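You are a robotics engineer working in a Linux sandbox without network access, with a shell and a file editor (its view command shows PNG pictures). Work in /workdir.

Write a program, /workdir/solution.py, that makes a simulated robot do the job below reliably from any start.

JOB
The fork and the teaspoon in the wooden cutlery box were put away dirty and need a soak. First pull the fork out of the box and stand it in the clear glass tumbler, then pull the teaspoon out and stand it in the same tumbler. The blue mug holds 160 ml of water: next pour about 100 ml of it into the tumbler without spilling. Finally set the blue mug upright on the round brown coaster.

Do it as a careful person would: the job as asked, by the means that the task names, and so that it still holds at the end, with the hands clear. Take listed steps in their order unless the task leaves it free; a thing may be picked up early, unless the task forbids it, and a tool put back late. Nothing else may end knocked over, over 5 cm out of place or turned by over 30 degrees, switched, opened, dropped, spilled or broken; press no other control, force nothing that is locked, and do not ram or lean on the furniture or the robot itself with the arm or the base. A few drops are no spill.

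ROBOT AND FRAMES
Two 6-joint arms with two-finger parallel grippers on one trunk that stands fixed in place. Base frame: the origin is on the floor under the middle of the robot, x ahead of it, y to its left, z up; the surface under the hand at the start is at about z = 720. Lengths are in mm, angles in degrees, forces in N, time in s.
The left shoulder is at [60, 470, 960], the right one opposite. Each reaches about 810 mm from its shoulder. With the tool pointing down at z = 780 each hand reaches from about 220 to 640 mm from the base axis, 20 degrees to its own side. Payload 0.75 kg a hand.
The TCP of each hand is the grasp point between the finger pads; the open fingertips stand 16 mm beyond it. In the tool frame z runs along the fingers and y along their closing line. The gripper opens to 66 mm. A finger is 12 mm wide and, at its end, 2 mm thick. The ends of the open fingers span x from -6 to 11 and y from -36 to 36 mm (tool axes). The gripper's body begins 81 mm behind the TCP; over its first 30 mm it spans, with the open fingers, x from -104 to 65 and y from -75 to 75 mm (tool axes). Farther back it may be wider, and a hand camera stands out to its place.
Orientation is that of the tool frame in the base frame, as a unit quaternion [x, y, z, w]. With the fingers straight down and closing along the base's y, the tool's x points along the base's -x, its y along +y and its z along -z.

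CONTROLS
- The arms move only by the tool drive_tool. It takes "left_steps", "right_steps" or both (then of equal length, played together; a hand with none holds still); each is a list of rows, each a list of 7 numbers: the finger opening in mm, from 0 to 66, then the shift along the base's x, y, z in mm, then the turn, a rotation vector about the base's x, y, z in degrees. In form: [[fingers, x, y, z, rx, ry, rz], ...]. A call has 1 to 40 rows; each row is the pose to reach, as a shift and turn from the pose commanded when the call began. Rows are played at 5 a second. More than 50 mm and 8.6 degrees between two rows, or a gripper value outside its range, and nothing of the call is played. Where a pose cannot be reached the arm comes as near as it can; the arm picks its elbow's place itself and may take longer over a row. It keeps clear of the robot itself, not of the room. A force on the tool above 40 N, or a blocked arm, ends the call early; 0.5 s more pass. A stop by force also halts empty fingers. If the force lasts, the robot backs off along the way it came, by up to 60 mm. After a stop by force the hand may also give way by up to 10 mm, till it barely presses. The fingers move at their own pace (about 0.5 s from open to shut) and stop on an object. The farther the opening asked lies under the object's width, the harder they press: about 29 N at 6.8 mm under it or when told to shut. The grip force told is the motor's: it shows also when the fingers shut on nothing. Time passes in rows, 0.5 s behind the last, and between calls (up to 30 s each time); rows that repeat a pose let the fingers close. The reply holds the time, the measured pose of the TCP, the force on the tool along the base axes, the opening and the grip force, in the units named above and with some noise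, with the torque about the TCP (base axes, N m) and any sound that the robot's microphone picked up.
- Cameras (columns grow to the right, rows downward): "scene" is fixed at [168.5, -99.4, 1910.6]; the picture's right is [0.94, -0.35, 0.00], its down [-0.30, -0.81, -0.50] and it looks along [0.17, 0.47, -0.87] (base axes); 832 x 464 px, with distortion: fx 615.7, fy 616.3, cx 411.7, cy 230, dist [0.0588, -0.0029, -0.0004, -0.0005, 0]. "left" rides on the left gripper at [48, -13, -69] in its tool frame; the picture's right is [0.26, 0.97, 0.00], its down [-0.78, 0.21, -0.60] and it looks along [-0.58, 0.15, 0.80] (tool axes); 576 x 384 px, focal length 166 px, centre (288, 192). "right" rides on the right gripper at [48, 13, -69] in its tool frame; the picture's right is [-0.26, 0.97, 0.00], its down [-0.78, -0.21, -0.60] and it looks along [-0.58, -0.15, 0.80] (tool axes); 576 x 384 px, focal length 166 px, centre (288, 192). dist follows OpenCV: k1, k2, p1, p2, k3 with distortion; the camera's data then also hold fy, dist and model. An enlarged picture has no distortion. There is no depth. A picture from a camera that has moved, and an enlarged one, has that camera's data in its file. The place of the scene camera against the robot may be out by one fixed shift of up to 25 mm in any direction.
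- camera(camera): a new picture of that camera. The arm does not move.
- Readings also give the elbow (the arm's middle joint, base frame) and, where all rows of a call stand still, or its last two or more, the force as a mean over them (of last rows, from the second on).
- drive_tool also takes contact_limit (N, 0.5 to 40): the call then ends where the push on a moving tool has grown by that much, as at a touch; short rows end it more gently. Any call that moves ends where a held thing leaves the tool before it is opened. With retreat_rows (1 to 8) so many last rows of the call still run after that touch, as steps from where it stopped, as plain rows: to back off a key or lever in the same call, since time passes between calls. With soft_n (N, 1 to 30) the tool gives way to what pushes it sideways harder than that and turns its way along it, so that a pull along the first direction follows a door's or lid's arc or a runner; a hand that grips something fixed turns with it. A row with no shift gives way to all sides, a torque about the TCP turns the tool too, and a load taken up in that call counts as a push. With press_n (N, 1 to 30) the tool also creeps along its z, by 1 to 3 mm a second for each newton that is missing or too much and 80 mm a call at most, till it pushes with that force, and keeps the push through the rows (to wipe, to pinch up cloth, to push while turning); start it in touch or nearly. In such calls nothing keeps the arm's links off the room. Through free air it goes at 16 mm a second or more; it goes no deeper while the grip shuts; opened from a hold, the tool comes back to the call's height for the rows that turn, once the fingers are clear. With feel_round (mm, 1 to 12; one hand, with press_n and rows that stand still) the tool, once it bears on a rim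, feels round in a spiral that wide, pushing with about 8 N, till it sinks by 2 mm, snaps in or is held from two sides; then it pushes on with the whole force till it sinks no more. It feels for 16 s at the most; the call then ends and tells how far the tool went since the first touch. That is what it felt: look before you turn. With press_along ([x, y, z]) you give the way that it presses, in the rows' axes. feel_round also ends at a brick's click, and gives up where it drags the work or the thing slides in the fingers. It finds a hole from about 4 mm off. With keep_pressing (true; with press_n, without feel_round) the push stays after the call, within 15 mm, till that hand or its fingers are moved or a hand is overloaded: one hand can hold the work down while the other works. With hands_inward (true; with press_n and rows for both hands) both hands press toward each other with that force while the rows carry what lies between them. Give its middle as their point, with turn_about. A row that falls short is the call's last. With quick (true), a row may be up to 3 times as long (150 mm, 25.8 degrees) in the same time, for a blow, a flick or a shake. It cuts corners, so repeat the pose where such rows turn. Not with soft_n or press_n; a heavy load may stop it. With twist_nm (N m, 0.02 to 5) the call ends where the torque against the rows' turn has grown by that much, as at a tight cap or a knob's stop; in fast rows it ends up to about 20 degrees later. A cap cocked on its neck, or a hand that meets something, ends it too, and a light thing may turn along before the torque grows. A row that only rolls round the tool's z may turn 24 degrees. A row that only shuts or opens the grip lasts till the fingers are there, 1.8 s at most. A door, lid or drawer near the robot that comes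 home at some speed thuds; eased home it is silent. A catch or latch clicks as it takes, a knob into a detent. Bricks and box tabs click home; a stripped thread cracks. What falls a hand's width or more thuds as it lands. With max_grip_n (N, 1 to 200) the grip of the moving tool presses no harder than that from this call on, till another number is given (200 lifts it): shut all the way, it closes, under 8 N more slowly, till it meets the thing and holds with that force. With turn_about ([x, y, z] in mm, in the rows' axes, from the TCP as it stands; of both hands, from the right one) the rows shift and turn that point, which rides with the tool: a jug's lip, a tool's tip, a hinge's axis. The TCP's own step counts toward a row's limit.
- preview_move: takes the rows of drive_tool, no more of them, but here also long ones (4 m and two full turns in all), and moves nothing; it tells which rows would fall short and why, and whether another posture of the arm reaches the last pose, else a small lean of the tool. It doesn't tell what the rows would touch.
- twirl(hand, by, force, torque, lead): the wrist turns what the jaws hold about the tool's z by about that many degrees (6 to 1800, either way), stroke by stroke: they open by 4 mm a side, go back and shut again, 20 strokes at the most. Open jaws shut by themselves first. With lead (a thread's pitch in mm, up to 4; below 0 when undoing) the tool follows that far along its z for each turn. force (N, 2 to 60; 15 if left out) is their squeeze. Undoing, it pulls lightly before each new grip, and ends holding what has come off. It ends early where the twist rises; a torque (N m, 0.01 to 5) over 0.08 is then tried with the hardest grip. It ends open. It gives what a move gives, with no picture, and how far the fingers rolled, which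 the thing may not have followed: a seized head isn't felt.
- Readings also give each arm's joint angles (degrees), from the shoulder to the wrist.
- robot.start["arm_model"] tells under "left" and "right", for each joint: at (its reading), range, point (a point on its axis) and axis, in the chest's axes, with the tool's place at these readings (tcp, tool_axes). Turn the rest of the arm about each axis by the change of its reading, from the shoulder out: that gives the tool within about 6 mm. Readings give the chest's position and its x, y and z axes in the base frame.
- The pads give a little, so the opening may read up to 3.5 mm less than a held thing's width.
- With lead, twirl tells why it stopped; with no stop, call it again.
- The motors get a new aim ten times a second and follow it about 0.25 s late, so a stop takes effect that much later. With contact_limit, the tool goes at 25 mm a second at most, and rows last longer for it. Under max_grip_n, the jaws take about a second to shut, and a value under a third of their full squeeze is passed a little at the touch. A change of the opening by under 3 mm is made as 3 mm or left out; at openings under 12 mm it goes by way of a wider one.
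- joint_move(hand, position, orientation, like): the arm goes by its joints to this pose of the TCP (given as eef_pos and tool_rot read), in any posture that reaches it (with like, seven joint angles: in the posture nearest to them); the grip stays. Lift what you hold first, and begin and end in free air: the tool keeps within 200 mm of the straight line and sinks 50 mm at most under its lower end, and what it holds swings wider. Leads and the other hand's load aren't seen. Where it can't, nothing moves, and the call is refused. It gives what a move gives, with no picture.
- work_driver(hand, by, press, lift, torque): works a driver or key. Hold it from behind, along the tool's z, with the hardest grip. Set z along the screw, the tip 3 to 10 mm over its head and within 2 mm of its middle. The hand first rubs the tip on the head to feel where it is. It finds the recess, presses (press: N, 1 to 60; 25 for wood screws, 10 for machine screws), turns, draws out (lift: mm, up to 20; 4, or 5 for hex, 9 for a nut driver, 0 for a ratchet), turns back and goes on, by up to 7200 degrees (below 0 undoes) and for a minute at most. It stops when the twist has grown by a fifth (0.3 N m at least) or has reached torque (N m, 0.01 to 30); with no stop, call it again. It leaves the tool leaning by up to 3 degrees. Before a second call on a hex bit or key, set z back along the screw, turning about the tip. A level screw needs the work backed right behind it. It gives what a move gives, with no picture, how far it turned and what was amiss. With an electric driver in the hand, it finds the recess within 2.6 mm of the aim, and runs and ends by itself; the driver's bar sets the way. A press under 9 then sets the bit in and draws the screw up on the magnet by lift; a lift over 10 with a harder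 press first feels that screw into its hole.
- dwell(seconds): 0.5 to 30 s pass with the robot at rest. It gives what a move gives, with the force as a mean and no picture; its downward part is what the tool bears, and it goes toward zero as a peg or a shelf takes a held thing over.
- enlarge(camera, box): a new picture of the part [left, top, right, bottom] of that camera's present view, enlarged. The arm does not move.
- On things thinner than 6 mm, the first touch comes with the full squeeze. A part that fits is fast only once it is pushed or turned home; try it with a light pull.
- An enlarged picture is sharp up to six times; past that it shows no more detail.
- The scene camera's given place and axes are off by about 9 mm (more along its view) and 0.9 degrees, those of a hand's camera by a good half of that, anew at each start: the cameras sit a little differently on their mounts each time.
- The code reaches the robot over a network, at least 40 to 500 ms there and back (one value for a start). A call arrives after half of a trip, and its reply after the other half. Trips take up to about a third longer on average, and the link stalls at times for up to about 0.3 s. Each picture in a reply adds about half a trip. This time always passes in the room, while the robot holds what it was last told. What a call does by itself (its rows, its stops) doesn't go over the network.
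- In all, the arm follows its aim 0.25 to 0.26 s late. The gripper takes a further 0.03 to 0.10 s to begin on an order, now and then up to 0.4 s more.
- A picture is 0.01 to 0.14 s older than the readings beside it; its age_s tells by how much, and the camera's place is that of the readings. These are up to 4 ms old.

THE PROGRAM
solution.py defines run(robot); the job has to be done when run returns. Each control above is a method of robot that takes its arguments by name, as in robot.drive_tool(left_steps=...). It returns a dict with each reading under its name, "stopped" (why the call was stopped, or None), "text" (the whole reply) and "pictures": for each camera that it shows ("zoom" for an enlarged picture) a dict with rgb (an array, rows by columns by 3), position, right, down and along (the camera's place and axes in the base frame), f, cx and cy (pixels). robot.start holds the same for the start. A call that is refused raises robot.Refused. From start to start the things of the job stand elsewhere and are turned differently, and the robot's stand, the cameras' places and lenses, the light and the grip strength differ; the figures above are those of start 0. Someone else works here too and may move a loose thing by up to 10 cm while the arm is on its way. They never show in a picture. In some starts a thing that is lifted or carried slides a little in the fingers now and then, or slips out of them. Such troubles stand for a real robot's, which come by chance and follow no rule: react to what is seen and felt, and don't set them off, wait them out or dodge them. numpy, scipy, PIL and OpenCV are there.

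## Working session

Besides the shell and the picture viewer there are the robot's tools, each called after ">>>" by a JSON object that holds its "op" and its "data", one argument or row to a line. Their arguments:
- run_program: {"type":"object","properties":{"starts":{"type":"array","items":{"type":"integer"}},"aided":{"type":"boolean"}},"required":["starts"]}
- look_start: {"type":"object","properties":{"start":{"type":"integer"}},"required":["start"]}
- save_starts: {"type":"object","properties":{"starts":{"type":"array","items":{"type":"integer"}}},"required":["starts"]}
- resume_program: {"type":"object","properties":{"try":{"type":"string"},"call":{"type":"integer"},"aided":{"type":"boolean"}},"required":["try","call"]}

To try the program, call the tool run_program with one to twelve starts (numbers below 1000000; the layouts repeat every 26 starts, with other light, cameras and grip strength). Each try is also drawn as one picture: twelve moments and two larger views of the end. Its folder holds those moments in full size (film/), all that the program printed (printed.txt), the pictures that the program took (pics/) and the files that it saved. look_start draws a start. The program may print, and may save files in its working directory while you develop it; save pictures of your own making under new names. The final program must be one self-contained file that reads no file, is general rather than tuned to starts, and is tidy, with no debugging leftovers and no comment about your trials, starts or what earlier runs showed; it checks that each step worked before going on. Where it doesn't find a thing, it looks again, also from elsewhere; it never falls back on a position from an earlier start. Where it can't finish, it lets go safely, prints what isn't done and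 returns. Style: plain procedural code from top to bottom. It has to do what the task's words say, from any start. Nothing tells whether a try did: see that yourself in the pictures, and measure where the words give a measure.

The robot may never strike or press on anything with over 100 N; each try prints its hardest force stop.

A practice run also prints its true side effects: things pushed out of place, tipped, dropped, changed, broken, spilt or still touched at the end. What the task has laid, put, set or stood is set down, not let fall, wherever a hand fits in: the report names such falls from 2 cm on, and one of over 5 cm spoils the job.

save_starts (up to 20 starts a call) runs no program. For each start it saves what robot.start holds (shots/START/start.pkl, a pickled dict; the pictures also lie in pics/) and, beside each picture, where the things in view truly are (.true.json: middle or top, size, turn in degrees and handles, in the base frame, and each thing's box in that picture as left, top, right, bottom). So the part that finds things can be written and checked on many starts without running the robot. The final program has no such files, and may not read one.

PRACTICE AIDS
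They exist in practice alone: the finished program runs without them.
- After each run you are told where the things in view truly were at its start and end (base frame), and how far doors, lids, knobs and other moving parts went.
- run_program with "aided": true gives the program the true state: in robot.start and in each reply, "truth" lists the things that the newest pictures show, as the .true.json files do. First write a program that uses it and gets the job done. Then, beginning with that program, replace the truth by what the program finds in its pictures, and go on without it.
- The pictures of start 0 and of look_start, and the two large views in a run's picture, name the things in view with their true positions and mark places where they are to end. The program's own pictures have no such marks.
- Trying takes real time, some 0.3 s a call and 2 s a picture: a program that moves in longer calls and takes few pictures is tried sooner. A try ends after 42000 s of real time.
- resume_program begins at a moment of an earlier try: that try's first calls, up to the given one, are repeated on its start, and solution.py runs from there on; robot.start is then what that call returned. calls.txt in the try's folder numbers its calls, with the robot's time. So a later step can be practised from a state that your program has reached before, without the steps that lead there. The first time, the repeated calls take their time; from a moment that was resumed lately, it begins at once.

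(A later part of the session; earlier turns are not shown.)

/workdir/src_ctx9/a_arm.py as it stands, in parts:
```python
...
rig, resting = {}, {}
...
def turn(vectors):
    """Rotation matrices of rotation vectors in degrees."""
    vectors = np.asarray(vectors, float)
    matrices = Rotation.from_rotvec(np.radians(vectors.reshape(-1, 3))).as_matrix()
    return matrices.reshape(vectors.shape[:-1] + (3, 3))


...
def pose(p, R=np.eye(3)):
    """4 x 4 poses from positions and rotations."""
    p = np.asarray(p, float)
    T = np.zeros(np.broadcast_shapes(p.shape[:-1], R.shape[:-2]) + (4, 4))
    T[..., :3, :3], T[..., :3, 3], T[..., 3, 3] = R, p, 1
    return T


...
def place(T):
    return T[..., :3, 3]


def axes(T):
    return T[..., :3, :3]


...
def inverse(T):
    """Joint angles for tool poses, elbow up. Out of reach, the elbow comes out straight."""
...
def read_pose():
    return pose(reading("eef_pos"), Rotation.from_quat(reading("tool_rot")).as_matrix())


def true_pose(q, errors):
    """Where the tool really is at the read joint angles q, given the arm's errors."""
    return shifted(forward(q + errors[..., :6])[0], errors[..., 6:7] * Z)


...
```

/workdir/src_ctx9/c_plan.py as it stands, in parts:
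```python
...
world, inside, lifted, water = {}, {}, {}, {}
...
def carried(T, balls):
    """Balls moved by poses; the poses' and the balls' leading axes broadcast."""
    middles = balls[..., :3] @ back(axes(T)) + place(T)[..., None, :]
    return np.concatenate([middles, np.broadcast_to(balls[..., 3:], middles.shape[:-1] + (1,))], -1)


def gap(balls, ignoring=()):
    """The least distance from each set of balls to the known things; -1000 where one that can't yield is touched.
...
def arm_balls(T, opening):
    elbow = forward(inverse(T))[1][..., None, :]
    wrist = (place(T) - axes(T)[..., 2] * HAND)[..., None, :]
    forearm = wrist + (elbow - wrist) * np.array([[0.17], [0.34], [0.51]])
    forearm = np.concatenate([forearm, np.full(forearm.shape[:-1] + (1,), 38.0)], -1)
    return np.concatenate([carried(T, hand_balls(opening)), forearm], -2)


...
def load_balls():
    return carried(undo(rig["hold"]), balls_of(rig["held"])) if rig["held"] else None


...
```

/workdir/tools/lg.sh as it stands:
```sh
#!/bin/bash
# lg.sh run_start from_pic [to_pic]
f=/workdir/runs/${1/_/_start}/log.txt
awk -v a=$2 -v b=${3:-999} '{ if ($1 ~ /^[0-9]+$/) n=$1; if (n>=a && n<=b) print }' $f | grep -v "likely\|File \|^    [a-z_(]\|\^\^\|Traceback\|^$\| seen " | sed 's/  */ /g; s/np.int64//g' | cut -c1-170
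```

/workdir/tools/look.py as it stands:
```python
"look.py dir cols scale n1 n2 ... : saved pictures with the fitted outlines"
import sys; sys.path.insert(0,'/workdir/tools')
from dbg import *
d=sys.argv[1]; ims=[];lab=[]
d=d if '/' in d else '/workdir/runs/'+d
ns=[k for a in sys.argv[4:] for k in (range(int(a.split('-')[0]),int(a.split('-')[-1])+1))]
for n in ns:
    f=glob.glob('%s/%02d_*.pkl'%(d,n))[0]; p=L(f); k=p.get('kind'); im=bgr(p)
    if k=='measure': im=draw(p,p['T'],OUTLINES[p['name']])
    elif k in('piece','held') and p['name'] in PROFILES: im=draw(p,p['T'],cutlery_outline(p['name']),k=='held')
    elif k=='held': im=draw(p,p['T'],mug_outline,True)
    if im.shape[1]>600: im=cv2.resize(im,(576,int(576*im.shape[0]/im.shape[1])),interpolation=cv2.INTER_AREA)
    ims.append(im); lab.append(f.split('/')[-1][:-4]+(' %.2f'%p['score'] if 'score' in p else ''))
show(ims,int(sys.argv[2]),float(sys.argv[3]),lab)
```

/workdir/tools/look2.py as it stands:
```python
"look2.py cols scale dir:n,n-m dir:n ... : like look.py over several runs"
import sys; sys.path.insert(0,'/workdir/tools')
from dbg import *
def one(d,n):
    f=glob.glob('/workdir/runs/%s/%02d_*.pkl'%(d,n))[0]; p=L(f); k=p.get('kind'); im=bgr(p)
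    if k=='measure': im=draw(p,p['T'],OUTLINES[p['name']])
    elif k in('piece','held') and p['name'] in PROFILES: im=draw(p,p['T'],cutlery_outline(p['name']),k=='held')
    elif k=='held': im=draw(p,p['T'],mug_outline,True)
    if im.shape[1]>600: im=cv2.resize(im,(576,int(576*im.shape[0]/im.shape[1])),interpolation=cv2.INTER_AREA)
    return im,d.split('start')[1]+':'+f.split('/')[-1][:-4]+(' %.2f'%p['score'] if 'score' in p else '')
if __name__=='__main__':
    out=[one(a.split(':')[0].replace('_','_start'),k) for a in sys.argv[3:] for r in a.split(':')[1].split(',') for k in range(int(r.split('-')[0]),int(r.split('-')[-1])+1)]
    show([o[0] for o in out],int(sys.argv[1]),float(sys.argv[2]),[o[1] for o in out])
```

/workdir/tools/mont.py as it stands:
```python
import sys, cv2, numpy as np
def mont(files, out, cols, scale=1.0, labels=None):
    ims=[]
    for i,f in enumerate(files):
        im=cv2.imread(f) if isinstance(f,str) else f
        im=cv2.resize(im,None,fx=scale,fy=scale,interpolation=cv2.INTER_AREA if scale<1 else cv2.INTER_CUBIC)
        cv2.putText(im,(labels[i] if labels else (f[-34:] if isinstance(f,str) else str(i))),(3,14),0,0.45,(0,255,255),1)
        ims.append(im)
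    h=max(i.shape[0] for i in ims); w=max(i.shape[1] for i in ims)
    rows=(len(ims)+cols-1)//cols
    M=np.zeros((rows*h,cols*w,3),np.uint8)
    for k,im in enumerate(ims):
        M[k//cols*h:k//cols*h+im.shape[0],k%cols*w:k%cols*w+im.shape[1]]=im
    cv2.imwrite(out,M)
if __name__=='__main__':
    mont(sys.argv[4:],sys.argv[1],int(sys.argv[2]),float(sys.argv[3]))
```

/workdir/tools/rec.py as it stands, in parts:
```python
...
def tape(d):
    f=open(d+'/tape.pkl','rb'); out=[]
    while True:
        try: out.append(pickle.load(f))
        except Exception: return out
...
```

```bash
cd /workdir && cat src/a_arm.py src/b_eye.py; cat tools/build.py
```

```text
import cv2
import numpy as np
from scipy.spatial.transform import Rotation

X, Y, Z = np.eye(3)
TABLE = 720.0
SIDE = {"left": 1, "right": -1}

# Arm: link lengths, the bend of the upper arm, and the joint ranges that plans may use.
# The elbow stays bent, since in a straight arm the joints' friction reads as a large force.
UPPER, FORE, HAND, BEND = 305.9, 300.0, 199.7, 11.31
LOWEST = np.array([-170, -95, 50, -168, 14, -168])
HIGHEST = np.array([170, 66, 165, 168, 120, 168])
LADEN = np.array([0, 0, 13, 0, 0, 0])
TOOL_AXES = np.array([[0.0, 0, 1], [0, 1, 0], [-1, 0, 0]])
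# Degrees that each joint gives for each millimetre that the hand, the elbow and the filled mug reach out.
HAND_SAG = np.array([0, 0.00225, 0.00143, 0, 0, 0])
ELBOW_SAG = np.array([0, 0.0018, -0.00143, 0, 0, 0])
MUG_SAG = np.array([0, 0.001, 0.0022, 0.015, 0.015, 0.015])
# Degrees by which friction holds each joint back, and how much that grows with its sag.
LAG = np.array([0.16, 0.53, 0.46, 0.25, 0.25, 0.18])
LAG_GROWTH = np.array([0, 0.48, 0, 0, 0, 0])
# Usual size of the arm's errors: six joint offsets, the stand's height, the hand camera's turn and shift.
ERROR_SIZES = np.array([0.05, 0.6, 0.6, 1.5, 2.2, 2.0, 5.0, 0.5, 0.5, 0.5, 6.0, 5.0, 7.0])
OPEN = 66

# The state of the arm in use, and that of an arm which waits.
rig, resting = {}, {}


class Trouble(Exception):
    """A step of the job did not work."""


# ---------------------------------------------------------------- geometry

def turn(vectors):
    """Rotation matrices of rotation vectors in degrees."""
    vectors = np.asarray(vectors, float)
    matrices = Rotation.from_rotvec(np.radians(vectors.reshape(-1, 3))).as_matrix()
    return matrices.reshape(vectors.shape[:-1] + (3, 3))


def turn_vector(matrices):
    vectors = Rotation.from_matrix(matrices.reshape(-1, 3, 3)).as_rotvec()
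    return np.degrees(vectors).reshape(matrices.shape[:-1])


def spin(axis, degrees):
    return turn(np.multiply.outer(degrees, axis))


def back(R):
    return np.swapaxes(R, -1, -2)


def rotated(R, v):
    return (R @ np.asarray(v, float)[..., None])[..., 0]


def size(v):
    return np.linalg.norm(v, axis=-1)


def unit(v):
    return v / size(v)[..., None]


def wrapped(degrees):
    return (degrees + 180) % 360 - 180


def bearing(v):
    return np.degrees(np.arctan2(v[..., 1], v[..., 0]))


def pose(p, R=np.eye(3)):
    """4 x 4 poses from positions and rotations."""
    p = np.asarray(p, float)
    T = np.zeros(np.broadcast_shapes(p.shape[:-1], R.shape[:-2]) + (4, 4))
    T[..., :3, :3], T[..., :3, 3], T[..., 3, 3] = R, p, 1
    return T


def spin_poses(degrees):
    return pose([0, 0, 0], spin(Z, degrees))


def place(T):
    return T[..., :3, 3]


def axes(T):
    return T[..., :3, :3]


def undo(T):
    return pose(-rotated(back(axes(T)), place(T)), back(axes(T)))


def shifted(T, by):
    return pose(place(T) + by, axes(T))


def apart(a, b):
    """The level distance between two poses."""
    return size((place(a) - place(b))[..., :2])


def placed(T, points):
    """The points (any shape) of a thing, for each of the poses T."""
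    flat = points.reshape(-1, 3) @ back(axes(T)) + place(T)[..., None, :]
    return flat.reshape(T.shape[:-2] + points.shape)


def between(a, b, count):
    """Poses on the straight way from a to b, both included, along a new last-but-two axis."""
    s = np.linspace(0, 1, count)[:, None]
    sweep = turn(turn_vector(axes(b) @ back(axes(a)))[..., None, :] * s)
    return pose(place(a)[..., None, :] * (1 - s) + place(b)[..., None, :] * s, sweep @ axes(a)[..., None, :, :])


# ---------------------------------------------------------------- the arm

def shoulder(hand=None):
    return np.array([60.0, 470.0 * SIDE[hand or rig["hand"]], 960.0])


def forward(q):
    """Tool pose and elbow place for the six joint angles."""
    yaw = spin(Z, q[..., 0])
    elbow = shoulder() + (yaw @ spin(Y, q[..., 1] + BEND))[..., 2] * UPPER
    forearm = yaw @ spin(Y, q[..., 1] + q[..., 2] - 90)
    R = forearm @ spin(X, q[..., 3]) @ spin(Y, q[..., 4]) @ spin(X, q[..., 5]) @ TOOL_AXES
    return pose(elbow + forearm[..., 0] * FORE + R[..., 2] * HAND, R), elbow


def inverse(T):
    """Joint angles for tool poses, elbow up. Out of reach, the elbow comes out straight."""
    wrist = place(T) - axes(T)[..., 2] * HAND - shoulder()
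    reach = np.clip(size(wrist), 50, UPPER + FORE - 0.01)
    rise = np.degrees(np.arccos((UPPER**2 + reach**2 - FORE**2) / (2 * UPPER * reach)))
    fold = np.degrees(np.arccos((UPPER**2 + FORE**2 - reach**2) / (2 * UPPER * FORE)))
    q1 = bearing(wrist)
    q2 = np.degrees(np.arctan2(size(wrist[..., :2]), wrist[..., 2])) - rise - BEND
    q3 = 180 - fold + BEND
    M = back(spin(Z, q1) @ spin(Y, q2 + q3 - 90)) @ axes(T) @ TOOL_AXES.T
    rest = np.degrees([np.arctan2(M[..., 1, 0], -M[..., 2, 0]), np.arccos(np.clip(M[..., 0, 0], -1, 1)),
                       np.arctan2(M[..., 0, 1], M[..., 0, 2])])
    return np.stack([q1, q2, q3, *rest], -1)


def reading(name):
    return rig["readings"][rig["hand"] + "_" + name]


def read_pose():
    return pose(reading("eef_pos"), Rotation.from_quat(reading("tool_rot")).as_matrix())


def true_pose(q, errors):
    """Where the tool really is at the read joint angles q, given the arm's errors."""
    return shifted(forward(q + errors[..., :6])[0], errors[..., 6:7] * Z)


def joints_for(T):
    """The joint readings at which the tool really stands at T."""
    return inverse(shifted(T, -rig["errors"][6] * Z)) - rig["errors"][:6]


def joints():
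    return inverse(read_pose())


def tool():
    return true_pose(joints(), rig["errors"])


def drive(rows, **options):
    reply = rig["robot"].drive_tool(**{rig["hand"] + "_steps": np.array(rows, float).tolist()}, **options)
    rig.update(readings=reply, thud=rig["thud"] or "thud" in str(reply.get("heard")))
    return reply["stopped"] or ("out of reach" if "out of reach" in reply["text"] else None)


def levers(q):
    """How many millimetres the held thing's middle sinks for each radian of each joint."""
    nudged = forward(q[..., None, :] + np.vstack([np.zeros(6), np.degrees(0.001) * np.eye(6)]))[0]
    heights = placed(nudged, rig["middle"])[..., 2]
    return (heights[..., :1] - heights[..., 1:]) / 0.001


def strain(q, weight):
    """How far each joint sags under the arm and a share of the filled mug's weight, and how far it lags."""
    T, elbow = forward(q)
    outward = spin(Z, q[..., 0])[..., 0]
    hand, elbow = (((point - shoulder()) * outward).sum(-1, keepdims=True) for point in (placed(T, -130 * Z), elbow))
    sag = hand * HAND_SAG + elbow * ELBOW_SAG + weight[..., None] * levers(q) * MUG_SAG
    return sag, LAG + LAG_GROWTH * np.abs(sag)


def perform(steps, weights):
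    """Play joint angles, five a second from the present ones on, leading each joint by its lag and sag.

    Returns why the move was stopped, or None.
    """
    sags, lags = strain(steps, weights)
    leads = [rig["lead"]]
    for change, lag in zip(np.diff(steps, axis=0), lags[1:]):
        leads.append(np.clip(leads[-1] + np.clip(8 * change, -0.8, 0.8), -lag, lag))
    aims = forward(steps + leads - sags)[0]
    for first in range(0, len(aims) - 1, 40):
        start, ends = aims[first], aims[first + 1:first + 41]
        stopped = drive(np.c_[np.full(len(ends), rig["opening"]), place(ends) - place(start),
                              turn_vector(axes(ends) @ axes(start).T)])
        if stopped:
            rig.update(lead=np.minimum(*strain(joints(), weights[first])), weight=weights[first])
            return stopped
    rig.update(lead=np.clip(leads[-1] + 0.5 * (steps[-1] - joints()), -lags[-1], lags[-1]), weight=weights[-1])
    return None


def follow(path, speed=130.0, spin_rate=28.0, weight=None):
    """Go along a path of joint angles with a gentle start and end, changing to a new share of the mug's weight."""
    path = np.vstack([joints(), path])
    gain = 0 if weight is None else weight - rig["weight"]
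    T = forward(path)[0]
    swing = np.maximum(size(turn_vector(axes(T[1:]) @ back(axes(T[:-1])))), np.abs(np.diff(path[:, 2])) * 1.3)
    clock = np.r_[0, np.cumsum(np.maximum(size(np.diff(place(T), axis=0)) / speed, swing / spin_rate))]
    count = int(np.ceil(5 * (clock[-1] + abs(gain)) + 1e-6))
    pace = np.convolve(np.ones(count), np.ones(min(count, 4)))
    s = np.r_[0, np.cumsum(pace), pace.sum()] / pace.sum()
    steps = np.stack([np.interp(s * clock[-1], clock, column) for column in path.T], 1)
    return perform(steps, rig["weight"] + s * gain)


def take_hand(hand):
    rig.update(hand=hand, opening=OPEN, lead=np.zeros(6), balance=np.ones(3), calibrated=False, offset=np.zeros(3),
               errors=np.zeros(len(ERROR_SIZES)), doubt=np.diag(np.r_[np.ones(6), ERROR_SIZES]**2),
               held=None, hold=None, weight=0.0, middle=np.zeros(3), thud=False)


def facing(heading, pitch=0.0, roll=0.0):
    """Tool axes: pitched up from straight down toward the heading, then rolled about the fingers."""
    return spin(Z, heading) @ spin(Y, 90 - np.asarray(pitch)) @ TOOL_AXES @ spin(Z, roll)


def park():
    """Rise clear of the table, then swing the arm out to its own side."""
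    here = tool()
    raised = joints_for(between(here, shifted(here, max(0, 1060 - here[2, 3]) * Z), 8))
    follow(np.vstack([raised, np.linspace(raised[-1], [0, -25, 100, 0, 100, 0], 12)]), 170)


# ---------------------------------------------------------------- pictures

def camera_pose(pic):
    return pose(pic["position"], np.array([pic["right"], pic["down"], pic["along"]]).T)


def filed(pic):
    """A picture with the arm's joints, and the camera's colour balance and nominal pose in the tool frame."""
    return dict(pic, joints=joints(), balance=rig["balance"], lens=undo(read_pose()) @ camera_pose(pic))


def eye(pic, errors, in_hand=False):
    """The real pose of the camera that took a picture, in the base frame or the tool frame."""
    lens = pose(place(pic["lens"]) + errors[..., 10:13], turn(errors[..., 7:10]) @ axes(pic["lens"]))
    return lens if in_hand else true_pose(pic["joints"], errors) @ lens


def pixels(pic, points):
    """Pixel coordinates of points given in the camera's frame."""
    scale = np.float32(pic["f"]) / np.maximum(points[..., 2:], 1)
    return points[..., :2] * scale + np.float32([pic["cx"] - 0.5, pic["cy"] - 0.5])


def project(pic, points, in_hand=False):
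    return pixels(pic, placed(undo(eye(pic, rig["errors"], in_hand)), np.asarray(points, float)))


def sample(image, at):
    flat = at.reshape(-1, 2).astype(np.float32)
    grid = np.vstack([flat, np.zeros((-len(flat) % 2048, 2), np.float32)]).reshape(-1, 2048, 2)
    values = cv2.remap(image, grid, None, cv2.INTER_LINEAR).reshape((-1,) + image.shape[2:])
    return values[:len(flat)].reshape(at.shape[:-1] + image.shape[2:])


def rest(seconds=0.5):
    rig["readings"] = rig["robot"].dwell(seconds=seconds)


def wide_view():
    rest()
    return filed(rig["robot"].camera(camera=rig["hand"])["pictures"][rig["hand"]])


def close_view(points):
    """An enlarged picture from the hand's camera that takes in these points."""
    rest()
    extent = np.array([2 * rig["cx"], 2 * rig["cy"]]).round()
    at = project(dict(rig, joints=joints()), points).reshape(-1, 2)
    half = extent * np.clip((np.ptp(at, axis=0) / extent).max() / 2, 1 / 12, 0.45)
    middle = np.clip((at.min(0) + at.max(0)) / 2, half, extent - half)
    box = np.r_[middle - half, middle + half].round().astype(int).tolist()
    return filed(rig["robot"].enlarge(camera=rig["hand"], box=box)["pictures"]["zoom"])


def tones(pic):
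    """Log brightness, warmth (red over blue) and redness (red over green) of a picture."""
    if "tones" not in pic:
        smooth = cv2.GaussianBlur(pic["rgb"] * np.float32(pic["balance"]), (0, 0), 1.0)
        r, g, b = np.log(smooth + 15).transpose(2, 0, 1)
        pic["tones"] = np.dstack([(r + g + b) / 3, r - b, r - g])
    return pic["tones"]


def edges(pic, blur):
    """Thin edges as vectors of about unit strength, spread over blur pixels.

    They are double-angle vectors, or in a picture marked "blue" vectors that point to the bluer side.
    """
    if "edges" not in pic:
        image = -tones(pic)[..., 1] if "blue" in pic else tones(pic) * np.float32([1, 0.8, 0.8])
        slope = cv2.Sobel(image, -1, 1, 0, scale=1 / 8) + 1j * cv2.Sobel(image, -1, 0, 1, scale=1 / 8)
        vector = slope if "blue" in pic else (slope**2).sum(2)
        steep = (np.abs(vector) if "blue" in pic else np.sqrt(np.abs(vector))).astype(np.float32)
        angle = np.angle(vector) / (1 if "blue" in pic else 2)
        at = np.dstack(np.meshgrid(np.arange(image.shape[1]), np.arange(image.shape[0])))
        step = np.dstack([np.cos(angle), np.sin(angle)])
        crest = (steep >= sample(steep, at + step)) & (steep >= sample(steep, at - step))
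        vector *= crest * steep**2 / (steep**2 + (0.025 if "blue" in pic else 0.012)**2) / (np.abs(vector) + 1e-12)
        pic["edges"] = {0: np.dstack([vector.real, vector.imag]).astype(np.float32)}
    if blur not in pic["edges"]:
        pic["edges"][blur] = cv2.GaussianBlur(pic["edges"][0], (0, 0), blur) * (2.5 * blur)
    return pic["edges"][blur]


def marked_blue(pic):
    return {**{key: value for key, value in pic.items() if key != "edges"}, "blue": True}


# ---------------------------------------------------------------- fitting outlines to edges

def dashes(corners, step=3.0):
    """A line through the corners as short pieces: an array of pairs of points."""
    pieces = []
    for a, b in zip(np.array(corners[:-1], float), np.array(corners[1:], float)):
        points = np.linspace(a, b, 1 + max(1, round(size(b - a) / step)))
        pieces.append(np.stack([points[:-1], points[1:]], 1))
    return np.concatenate(pieces)


def ring(radius, height, first=0.0, last=360.0, count=41):
    angles = np.radians(np.linspace(first, last, count))
    points = np.c_[radius * np.cos(angles), radius * np.sin(angles), np.full(count, height)]
    return np.stack([points[:-1], points[1:]], 1)


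def flanks(viewer, low, high):
    """The two side outlines of a round body between two (radius, height) levels, and its near foot."""
    toward, half = bearing(viewer), np.degrees(np.arccos(min(high[0] / size(viewer[:2]), 1)))
    if half < 55:
        return np.zeros((0, 2, 3))
    lines = [dashes([spin(Z, toward + side * half) @ [r, 0, z] for r, z in (low, high)], 6) for side in (1, -1)]
    return np.concatenate(lines + [ring(low[0] - 1, low[1] - 5, toward - 0.7 * half, toward + 0.7 * half, 14)])


def strokes(pic, seen_from, outline):
    """Middles and normals in the picture of an outline's pieces, for poses in the camera's frame."""
    ends = pixels(pic, placed(seen_from.astype(np.float32), outline.astype(np.float32)))
    along = ends[..., 1, :] - ends[..., 0, :]
    along /= np.hypot(along[..., :1], along[..., 1:]) + 1e-6
    return (ends[..., 0, :] + ends[..., 1, :]) / 2, along[..., ::-1] * np.float32([-1, 1])


def agreement(pic, at, normal, blur):
    edge, nx, ny = sample(edges(pic, blur), at), normal[..., 0], normal[..., 1]
    if "blue" not in pic:
        nx, ny = nx * nx - ny * ny, 2 * nx * ny
    return np.minimum(edge[..., 0] * nx + edge[..., 1] * ny, 1)


def fit(pics, outline_from, guess, spread, in_hand=False, tries=6000, blur=4.0, learn_above=None, pivot=np.eye(4)):
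    """Fit a thing's outline to the edges of pictures. Returns its pose and a score from 0 to 1.

    spread holds the doubt about the guess: three shifts and three turns, at a pivot in the thing's own frame.
    With learn_above, the arm's errors are fitted along, and kept when the score exceeds it.
    With no spread, the doubt is what the last such fit left, of the thing and the errors together.
    """
    doubt = rig["doubt"] * (1 if learn_above else 1e-8)
    if spread is None:
        doubt[:2, :2] += 2.5**2 * np.eye(2)
    else:
        doubt[:6], doubt[:, :6] = 0, 0
        doubt[:6, :6] = np.diag(spread)**2
    scale = np.linalg.cholesky(doubt)
    outlines = [outline_from(place(undo(guess) @ eye(pic, rig["errors"], in_hand))) for pic in pics]

    def unpack(x):
        change = x @ scale.T
        moved = pivot @ pose(change[..., :3], turn(change[..., 3:6])) @ undo(pivot)
        return guess @ moved, rig["errors"] + change[..., 6:]

    def drawn(x):
        T, errors = unpack(x)
        return [(pic, *strokes(pic, undo(eye(pic, errors, in_hand)) @ T, o)) for pic, o in zip(pics, outlines)]

    def slopes(x):
        views = drawn(np.vstack([x, x + 0.02 * np.eye(len(x))]))
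        return [(pic, at[0], n[0], ((at[1:] - at[0]) * n[0]).sum(-1).T / 0.02) for pic, at, n in views]

    def scores(xs, soft):
        return np.concatenate([np.mean([agreement(*view, soft).mean(-1) for view in drawn(part)], 0)
                               for part in np.array_split(xs, 1 + len(xs) // 2000)])

    def ranked(xs, soft):
        return xs[np.argsort(0.004 * (xs**2).sum(1) - scores(xs, soft))]

    def polished(x):
        for reach in (4, 3, 2, 1.5, 1.5, 1.2):
            offsets = np.linspace(-2 * reach, 2 * reach, 25)
            A, b = [np.eye(len(x))], [-x]
            for pic, at, n, slope in slopes(x):
                pull = np.maximum(agreement(pic, at[:, None] + n[:, None] * offsets[:, None], n[:, None], 0.8), 0)
                pull = pull**2 * np.exp(-0.5 * (offsets / reach)**2)
                near = pull * (np.abs(offsets - offsets[pull.argmax(1), None]) <= 1.5)
                weight = np.sqrt(pull.max(1)) / reach
                A.append(slope * weight[:, None])
                b.append((near * offsets).sum(1) / (near.sum(1) + 1e-9) * weight)
            A = np.vstack(A)
            left = np.linalg.inv(A.T @ A)
            x = x + left @ A.T @ np.concatenate(b)
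        return x, left

    slope = np.vstack([view[3] for view in slopes(np.zeros(len(scale)))])
    _, gains, ways = np.linalg.svd(slope / np.sqrt(len(slope)), full_matrices=False)
    chance = np.random.default_rng(0)
    xs = chance.normal(size=(tries, 6)) @ ways[:6]
    for soft in (blur, 0.75 * blur, 0.5 * blur):
        xs = ranked(xs, soft)[:tries // 60]
        nudges = chance.normal(size=(12 * len(xs), 6)) / np.hypot(2 * gains[:6] / soft, 2)
        xs = np.vstack([xs, np.repeat(xs, 12, 0) + nudges @ ways[:6]])
    results = [polished(x) for x in ranked(xs, 0.5 * blur)[:160:20]]
    x, left = max(results, key=lambda result: scores(result[0][None], 1.0)[0] - 0.004 * result[0] @ result[0])
    score = scores(x[None], 1.0)[0]
    T, errors = unpack(x)
    if learn_above and score > learn_above:
        rig.update(errors=errors, doubt=scale @ left @ scale.T)
    return T, score


def box_outline(viewer):
    rim = np.array([(-50, -42), (50, -42), (50, 42), (-50, 42), (-50, -42)], float)
    parts = [dashes(np.c_[rim, np.full(5, 95)], 6)]
    for a, b in ((-45, -2.5), (2.5, 45)):
        parts.append(dashes([(a, -37, 95), (b, -37, 95), (b, 37, 95), (a, 37, 95), (a, -37, 95)], 6))
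    for a, b in zip(rim[:-1], rim[1:]):
        if (viewer[:2] - (a + b) / 2) @ (a + b) > 0:
            parts.append(dashes([(*a, 95), (*a, 0), (*b, 0), (*b, 95)], 7))
    return np.concatenate(parts)


def finger_outline(viewer):
    parts = []
    for side in (1, -1):
        a, b = np.array([8.5, side * 35, 16.5]), np.array([-0.6, side * 33, 15.9])
        parts += [dashes([a, a + 28 * np.array([0.226, side * 0.376, -1])], 1.5),
                  dashes([b, b + 50 * np.array([-0.343, side * 0.091, -1])], 2),
                  dashes([a - [0, side * 1.9, 0], b], 0.8)]
    return np.concatenate(parts)
"build.py [extra.py|final] -> prog.py (all src parts) and a dev or final solution.py"
import glob,sys,ast,re
src=''.join(open(f).read() for f in sorted(glob.glob('/workdir/src/[a-z]_*.py')))
open('/workdir/tools/prog.py','w').write(src)
def is_note(n):
    if isinstance(n,ast.FunctionDef): return n.name=='note'
    if isinstance(n,ast.For): return all(is_note(b) for b in n.body)
    if not isinstance(n,ast.Expr): return False
    v=n.value.body if isinstance(n.value,ast.IfExp) else n.value
    return isinstance(v,ast.Call) and getattr(v.func,'id','')=='note'
def final():
    drop={i for n in ast.walk(ast.parse(src)) if is_note(n) for i in range(n.lineno,n.end_lineno+1)}
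    return re.sub(r'\n{4,}','\n\n\n',''.join(l for i,l in enumerate(src.splitlines(True),1) if i not in drop))
open('/workdir/tools/final.py','w').write(final())
if len(sys.argv)>1 and sys.argv[1]=='final': open('/workdir/solution.py','w').write(final())
elif len(sys.argv)>1:
    open('/workdir/solution.py','w').write(src+'\n\nimport sys,pickle; sys.path.insert(0,"/workdir/tools")\nfrom rec import *\nfrom lay import things\n'+open(sys.argv[1]).read())
```

```bash
cd /workdir && cat v/dev.py; cat tools/calls.py; cat tools/rec.py; cat tools/sm.sh; bash tools/sm.sh 051 | cut -c1-200 | head -70
```

```text
N=[0]
def keep(pic,tag,**kw):
    N[0]+=1; d={k:v for k,v in pic.items() if isinstance(k,str) and k not in('tones','edges')}
    pickle.dump(dict(d,rig={k:v for k,v in rig.items() if k not in('robot','readings')},world=dict(world),**kw),open('%02d_%s.pkl'%(N[0],tag.replace(' ','_')),'wb')); return pic
LOG=open('log.txt','w')
def say(*a): print(*a,file=LOG,flush=True)
def note(kind,*a):
    head='%3d c%d t%d %s'%(N[0]+1,rig['robot'].n,rig['readings']['time_s'],kind)
    if kind in('measure','piece','held'):
        name,T,sc,pic,guess=a; keep(pic,kind+'_'+name,T=T,guess=guess,name=name,kind=kind,score=sc); d=undo(guess)@T
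        say(head,name,'%.2f'%sc,place(T),'moved',place(d),turn_vector(axes(d)),rig['errors'][1:7] if name=='box' else '')
    elif kind=='hand':
        say(head,np.round(a[0],2).tolist()); [keep(p,'survey') for p in a[1]]
    elif kind=='pic': keep(a[1],a[0]); say(head,a[0])
    elif kind=='likely': say(head,a[0],place(a[1]),'%.2f'%a[2])
    elif kind=='snap':
        tag,T,name=a
        if SNAP: keep(wide_view(),tag,T=T,name=name,kind='snap'); keep(rig['robot'].enlarge(camera='scene',box=scene_box(place(T)+(0 if name in PROFILES else 90)*Z))['pictures']['zoom'],'scene')
        say(head,tag,place(tool()),'w',reading('grip_width'))
    else: say(head,*a)
SNAP=False
def scene_box(p,half=70):
    pic=rig['robot'].start['pictures']['scene']; u,v=pixels(pic,placed(undo(camera_pose(pic)),p))
    u=np.clip(u,half*1.5,832-half*1.5); v=np.clip(v,half,464-half)
    return [int(u-half*1.5),int(v-half),int(u+half*1.5),int(v+half)]
_follow=follow
def follow(path,*a,**k):
    st=_follow(path,*a,**k)
    if st: say('     c%d follow'%rig['robot'].n,st and 'STOP' or '','err',path[-1]-joints(),'lever',levers(joints()).round(),'F',np.array(reading('force')).round(),'q',joints().round(),'w',reading('grip_width'),reading('finger_force'))
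    return st
_run=run
def run(robot):
    import time; t=time.process_time()
    r=Rec(robot); r.say=say; r.held=lambda:rig.get('held')
    try: _run(r)
    except Exception as e:
        import traceback; say(traceback.format_exc()); print('FAILED',repr(e))
    finally: say('cpu %.0f'%(time.process_time()-t))
import sys; sys.path.insert(0,'/workdir/tools')
from dbg import *
t=tape('/workdir/runs/'+sys.argv[1]); h=sys.argv[4] if len(sys.argv)>4 else 'right'
for i in range(int(sys.argv[2]),min(len(t),int(sys.argv[3])+1)):
    n,k,r=t[i]
    if isinstance(r,str): print(i,n,r); continue
    if h+'_force' not in r: continue
    rows=np.array(k.get(h+'_steps',[[0]*7]))
    print(i,n[:5],'t%.0f'%r['time_s'],len(rows),rows[-1],np.array(r[h+'_eef_pos']),'F',np.array(r[h+'_force']),'w',r[h+'_grip_width'],np.array(r[h+'_joint angles'])[[0,1,3,4,5,6]].round())
"dev wrapper: records every call and reply; replays them offline"
import pickle, types, numpy as np, time
np.set_printoptions(precision=1,suppress=True,linewidth=200)
def notes(r): return [l for l in r.get('text','').split('\n') if l and not l.startswith(('left_','right_','chest','time','left joints','right joints','picture','Picture'))]
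class Rec:
    def __init__(s,robot):
        s.robot=robot; s.start=robot.start; s.Refused=robot.Refused; s.f=open('tape.pkl','wb'); pickle.dump(robot.start,s.f); s.n=0; s.seen={}; [s.seen.setdefault(x['name'],[]).append(np.array(x['centre'])) for x in robot.start.get('truth',[])]
    def __getattr__(s,name):
        def call(**kw):
            try: r=getattr(s.robot,name)(**kw)
            except s.Refused as e:
                pickle.dump((name,kw,str(e)),s.f); s.f.flush(); raise
            s.n+=1; pickle.dump((name,kw,{k:v for k,v in r.items() if k!='pictures'}),s.f); s.f.flush()
            for x in r.get('truth',[]):
                c=np.array(x['centre']); olds=s.seen.setdefault(x['name'],[]); i=np.argmin([np.linalg.norm(o-c) for o in olds]) if olds else -1
                if i<0 or (x['name'] in('mug','lid') and np.linalg.norm(olds[i]-c)>125 and len(olds)<(2 if x['name']=='mug' else 3)): olds.append(c)
                elif np.linalg.norm(olds[i]-c)>4:
                    if x['name']!=s.held(): s.say('   TRUTH c%d'%s.n,x['name'],olds[i],'->',c,x.get('yaw'))
                    olds[i]=c
            if name=='drive_tool' and (r['stopped'] or 'out of reach' in r['text']): s.say('   [c%d t=%.0f]'%(s.n,r['time_s']),notes(r)[-1][:110])
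            return r
        return call
def tape(d):
    f=open(d+'/tape.pkl','rb'); out=[]
    while True:
        try: out.append(pickle.load(f))
        except Exception: return out
class Play:
    class Refused(Exception): pass
    def __init__(s,d):
        s.t=tape(d); s.start=s.t[0]; s.n=0
    def __getattr__(s,name):
        def call(**kw):
            s.n+=1; n,k,r=s.t[s.n]
            if n!=name: raise SystemExit('diverged at %d: %s vs %s'%(s.n,name,n))
            if isinstance(r,str): raise s.Refused(r)
            return r
        return call
#!/bin/bash
# sm.sh run : one short summary per start
for d in /workdir/runs/$1_start*; do python3 - $d <<'P'
import sys,re
d=sys.argv[1]; L=open(d+'/log.txt').read(); s=int(d.split('start')[1])
f=lambda p:' '.join(re.findall(p,L))
lo=lambda p:min(re.findall(p,L) or ['-'])
moved=sorted(set(re.findall(r'TRUTH c\d+ ([a-z ]+?) \[',L))-{'fork','teaspoon'})
print('%d(L%d) t%s'%(s,s%26,re.findall(r' t(\d+) ',L)[-1]),'hand',[round((float(a)+float(b))/2,2) for a,b in re.findall(r'hand \[(\S+), (\S+),',L)],'min box',lo(r'measure box (\S+)'),'tum',lo(r'measure tumbler (\S+)'),'mug',lo(r'measure mug (\S+)'),'coa',lo(r'measure coaster (\S+)'),'hf',lo(r'held fork (\S+)'),'ht',lo(r'held teaspoon (\S+)'),'hm',lo(r'held mug (\S+)'),'pf',lo(r'piece fork (\S+)'),'pt',lo(r'piece teaspoon (\S+)'),'| slant',f(r'slant (\S+)'),'ml',' '.join(m for t,m in re.findall(r'tilt (\S+) ml (\d+)',L) if float(t)<4),'poured',f(r"'poured': (\d+)"),'off',f(r' off (\d+)'),'moved',moved,'stops',L.count('STOP'),'retries',L.count('retry'))
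P
done
130(L0) t429 hand [0.13, 0.64] min box 0.59 tum 0.52 mug 0.62 coa 0.75 hf 0.58 ht 0.63 hm 0.53 pf 0.54 pt 0.60 | slant 0 ml 164 157 157 158 65 poured 103 off 7 moved [] stops 0 retries 0
131(L1) t531 hand [0.54] min box 0.61 tum 0.48 mug 0.08 coa 0.74 hf 0.69 ht 0.68 hm 0.45 pf 0.56 pt 0.58 | slant 0 0 0 20 ml 157 159 155 164 158 159 162 160 57 66 64 59 55 poured 106 off 3 moved [] st
132(L2) t365 hand [0.84] min box 0.68 tum 0.52 mug 0.84 coa 0.72 hf 0.59 ht 0.65 hm 0.71 pf 0.62 pt 0.60 | slant 10 ml 160 157 160 60 poured 102 off 1 moved [] stops 0 retries 0
133(L3) t451 hand [0.67] min box 0.61 tum 0.56 mug 0.63 coa 0.69 hf 0.68 ht 0.72 hm 0.52 pf 0.59 pt 0.58 | slant 0 0 ml 155 155 160 163 159 162 164 62 poured 107 off 1 moved [] stops 0 retries 0
134(L4) t348 hand [0.86] min box 0.68 tum 0.57 mug 0.75 coa 0.75 hf 0.58 ht 0.62 hm 0.61 pf 0.64 pt 0.52 | slant 0 ml 162 157 157 158 54 poured 108 off 0 moved [] stops 0 retries 0
135(L5) t480 hand [0.57] min box 0.64 tum 0.59 mug 0.70 coa 0.70 hf 0.70 ht 0.77 hm 0.60 pf 0.63 pt 0.53 | slant 0 10 ml 161 160 156 161 157 157 162 56 poured 102 off 2 moved [] stops 0 retries 0
136(L6) t684 hand [0.56] min box 0.64 tum 0.58 mug 0.78 coa 0.74 hf 0.39 ht - hm - pf 0.14 pt - | slant  ml  poured  off  moved [] stops 0 retries 5
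137(L7) t360 hand [0.79] min box 0.61 tum 0.24 mug 0.70 coa 0.72 hf 0.61 ht 0.64 hm 0.43 pf 0.58 pt 0.59 | slant 0 ml 163 163 162 131 61 poured 106 off 2 moved [] stops 0 retries 0
138(L8) t363 hand [0.89] min box 0.62 tum 0.36 mug 0.79 coa 0.70 hf 0.71 ht 0.68 hm 0.43 pf 0.61 pt 0.60 | slant 0 ml 164 158 158 208 61 poured 102 off 2 moved [] stops 0 retries 0
144(L14) t470 hand [0.63] min box 0.67 tum 0.53 mug 0.58 coa 0.68 hf 0.56 ht 0.71 hm 0.53 pf 0.61 pt 0.57 | slant 0 0 ml 164 168 167 162 159 158 136 59 poured 100 off 2 moved [] stops 0 retries 0
147(L17) t512 hand [0.74] min box 0.68 tum 0.61 mug 0.01 coa 0.69 hf 0.70 ht 0.70 hm 0.68 pf 0.58 pt 0.55 | slant 10 ml 163 159 160 poured  off  moved [] stops 1 retries 5
154(L24) t506 hand [0.65] min box 0.58 tum 0.55 mug 0.61 coa 0.72 hf 0.78 ht 0.76 hm 0.62 pf 0.50 pt 0.47 | slant 0 0 20 ml 173 169 167 163 161 160 57 52 49 40 63 poured 103 off 4 moved [] stops 0 ret
```

```bash
cd /workdir && cat > v/t60.py <<'E'
import sys,glob; sys.path.insert(0,'/workdir/tools')
from dbg import *
d='/workdir/runs/051_start136'
p=pickle.load(open(glob.glob(d+'/21_*.pkl')[0],'rb'))
rig.update(p['rig']); world.clear(); world.update(p['world']); print(place(world['kettle']))
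load=load_balls(); others=[n for n in world if n!='kettle']
t=tape(d); last=None
for i in range(1,len(t)):
    n,k,r=t[i]
    if isinstance(r,str) or 'right_eef_pos' not in r: continue
    if n=='drive_tool' and i>62 and 'right_steps' in k:
        rig['readings']=last; a=read_pose(); rows=np.array(k['right_steps'])
        T=true_pose(inverse(pose(place(a)+rows[:,1:4],turn(rows[:,4:])@axes(a))),rig['errors'])
        g1,g2=gap(carried(T,load),others).min(),gap(arm_balls(T,3),others).min()
        if min(g1,g2)<15: print(i,'fork gap %.0f arm gap %.0f'%(g1,g2),r.get('heard'))
    last=r
E
python3 v/t60.py; bash tools/lg.sh 051_154 0 | grep -E "piece|retry" | cut -c1-120; bash tools/lg.sh 051_137 0 | grep -B3 -A3 -E "tumbler 0\.[123]" | cut -c1-120;  bash tools/lg.sh 051_138 0 | grep -B3 -A3 -E "tumbler 0\.[123]" | cut -c1-120
```

```text
[ 364. -418.  720.]
112 fork gap -1000 arm gap 55 None
115 fork gap -1000 arm gap 55 None
118 fork gap -1000 arm gap 55 None
145 fork gap 14 arm gap 55 None
162 fork gap -1000 arm gap 55 None
165 fork gap -1000 arm gap 55 None
168 fork gap -1000 arm gap 55 None
190 fork gap 13 arm gap 55 None
212 fork gap -1000 arm gap 55 None
215 fork gap -1000 arm gap 55 None
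218 fork gap -1000 arm gap 55 None
245 fork gap 13 arm gap 55 None
262 fork gap -1000 arm gap 55 None
265 fork gap -1000 arm gap 55 None
268 fork gap -1000 arm gap 55 None
271 fork gap -1000 arm gap 45 None
312 fork gap -1000 arm gap 55 None
315 fork gap -1000 arm gap 55 None
318 fork gap -1000 arm gap 55 None
 27 c101 t191 piece fork 0.81 [ 616.6 -106.6 865.3] moved [-0.9 -0.3 2.1] [-0. 1.5 -2.9] 
 35 c133 t256 piece fork 0.58 [ 299.8 -189.1 886.6] moved [0. 0. 0.] [0. 0. 0.] 
 36 c133 t256 piece fork 0.57 [ 301.7 -191.1 886.8] moved [ 1.2 -1.4 2.1] [ 0.8 -2.2 -5.2] 
 39 c142 t275 piece teaspoon 0.54 [ 662.4 -137.5 832.4] moved [0.2 0.7 0.2] [-1.6 0.4 3.1] 
 47 c172 t329 piece fork 0.50 [ 313.2 -197.7 875.9] moved [ 1.2 -1.7 1.3] [ 0.9 -6.6 -9.6] 
 48 c172 t329 piece fork 0.67 [ 312.6 -195.7 877.1] moved [0. 0. 0.] [0. 0. 0.] 
 49 c172 t329 piece teaspoon 0.47 [359. -73.9 853.9] moved [ 9.2 2.1 -4.4] [-0.1 2.5 -2.9] 
 50 c172 t329 piece teaspoon 0.69 [369.3 -72.5 854.1] moved [0. 0. 0.] [0. 0. 0.] 
 71 c261 t506 piece fork 0.66 [ 311. -201.5 878.5] moved [0. 0. 0.] [0. 0. 0.] 
 72 c261 t506 piece fork 0.58 [ 303.9 -200.5 879.5] moved [6.7 2.8 0.6] [ 1.2 -3.7 -10.5] 
 73 c261 t506 piece teaspoon 0.61 [372.6 -75. 838.5] moved [0. 0. 0.] [0. 0. 0.] 
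 74 c261 t506 piece teaspoon 0.54 [371. -74.2 837.2] moved [ 1.7 -1.3 -0.5] [ 2.3 2.8 -1.6] 
 46 c146 t266 plan pour 39.0
 46 c149 t272 measure tumbler 0.55 [ 290.7 -241.5 722.5] moved [-0.6 0.2 1. ] [-0.3 0.1 0. ] 
 47 c149 t272 plan pour 39.0
 47 c152 t278 measure tumbler 0.24 [ 286.7 -238.9 722.6] moved [-4.2 2.2 0.1] [-0.2 0.7 0. ] 
 48 c152 t278 plan pour 39.0
 48 c155 t283 measure tumbler 0.57 [ 291.3 -242.4 722.3] moved [ 0.4 -1.3 -0.2] [-0.9 -0.3 -0. ] 
 49 c155 t283 plan pour 39.0
 49 c158 t289 measure tumbler 0.31 [ 292.5 -242.4 722.5] moved [ 1.7 -1.4 0.2] [ 0. -0.4 -0. ] 
 50 c160 t291 held mug 0.52 [ 4.5 -37.1 64.9] moved [1. 0.2 0.4] [ 0.2 -0.5 0.3] 
 51 c160 t291 water 49.5 0.098 tilt 30.8 ml 162 w 3.7
 51 c161 t295 pour 120.0 [[55.0, 13.0, 120.0, -42.0, 74.0, -132.0], [66.0, 29.0, 112.0, -53.0, 98.0, -118.0]]
 46 c149 t275 plan pour 31.0
 46 c153 t287 measure tumbler 0.57 [ 446.8 -158.7 722.9] moved [-1.1 -2. 0.1] [-0.1 0.1 0. ] 
 47 c153 t287 plan pour 31.0
 47 c156 t293 measure tumbler 0.36 [ 451.5 -153.7 722.9] moved [ 4.6 4.8 -0. ] [ 0.2 -0.7 0. ] 
 48 c158 t294 held mug 0.55 [ 5.8 -36.8 63.9] moved [ 3.7 1.4 -2.7] [ 0.6 -2.8 -0.9] 
 49 c158 t294 water 49.5 0.085 tilt 32.9 ml 162 w 4.7
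 49 c159 t298 pour 290.0 [[32.0, 33.0, 85.0, 49.0, 59.0, -11.0], [23.0, 39.0, 90.0, 80.0, 75.0, -37.0]]
```

```bash
cd /workdir && python3 tools/look2.py 3 1.0 051_137:46,47,49 051_138:46,47 051_154:49; for s in 130 131 132 133 134 135 144 154; do bash tools/lg.sh 051_$s 0 | grep -B6 -E " pour [0-9.]+ \[\[" | grep -E "measure tumbler|seen" | cut -c1-120; done; grep -h "seen tumbler" runs/051_start13[78]/log.txt
```

```text
 55 c180 t353 measure tumbler 0.52 [306.8 395.9 723.9] moved [-2.7 1.7 1.7] [-0.4 0.4 0. ] 
 61 c216 t413 measure tumbler 0.48 [ 267.9 -175.4 722.4] moved [-0.8 1.9 1.3] [ 0.4 -0.2 0. ] 
 47 c149 t290 measure tumbler 0.58 [ 285.7 -307.8 723.9] moved [-1.8 2.2 1.8] [ 0.3 -0.4 -0. ] 
 48 c152 t297 measure tumbler 0.52 [ 290. -309.7 724.4] moved [ 5. -1.4 0.5] [ 0.3 -0.1 0. ] 
 56 c197 t380 measure tumbler 0.56 [ 261.6 -121.7 721.8] moved [-0.6 1.6 3. ] [ 0.6 -0.4 0. ] 
 57 c200 t386 measure tumbler 0.61 [ 263.1 -121.3 720.5] moved [ 2.1 1.3 -1.2] [ 1.4 -0.4 -0. ] 
 47 c151 t283 measure tumbler 0.57 [ 265. -235.4 723.2] moved [-0. 1.3 0.9] [ 0.2 -0.4 0. ] 
 56 c198 t409 measure tumbler 0.63 [ 290.4 -101.5 723.8] moved [0.1 0.3 0.9] [ 0.5 -0.4 0. ] 
 56 c191 t395 measure tumbler 0.63 [ 331.5 -129.4 722.9] moved [0.6 0.4 1.3] [ 0.6 -0.1 -0. ] 
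 57 c194 t400 measure tumbler 0.53 [ 331.3 -129. 723. ] moved [-0.1 1.4 0. ] [ 0.6 -0.7 -0. ] 
 56 c196 t373 measure tumbler 0.61 [ 342.5 -122.1 724.5] moved [0.7 1. 1.5] [ 0.8 -0.5 -0. ] 
 57 c199 t379 measure tumbler 0.55 [ 344.2 -123.7 725.4] moved [ 2.5 -0.3 0.9] [-0.1 -0.6 -0. ] 
 20 c65 t120 seen tumbler 0.0
 22 c71 t129 seen tumbler 0.625
 32 c104 t195 seen tumbler 0.0
 34 c110 t204 seen tumbler 0.625
 47 c150 t276 seen tumbler 0.35
 49 c156 t288 seen tumbler 0.35
 20 c65 t125 seen tumbler 0.0
 22 c71 t134 seen tumbler 0.65
 32 c107 t204 seen tumbler 0.0
 34 c113 t213 seen tumbler 0.675
 47 c154 t292 seen tumbler 0.375
```

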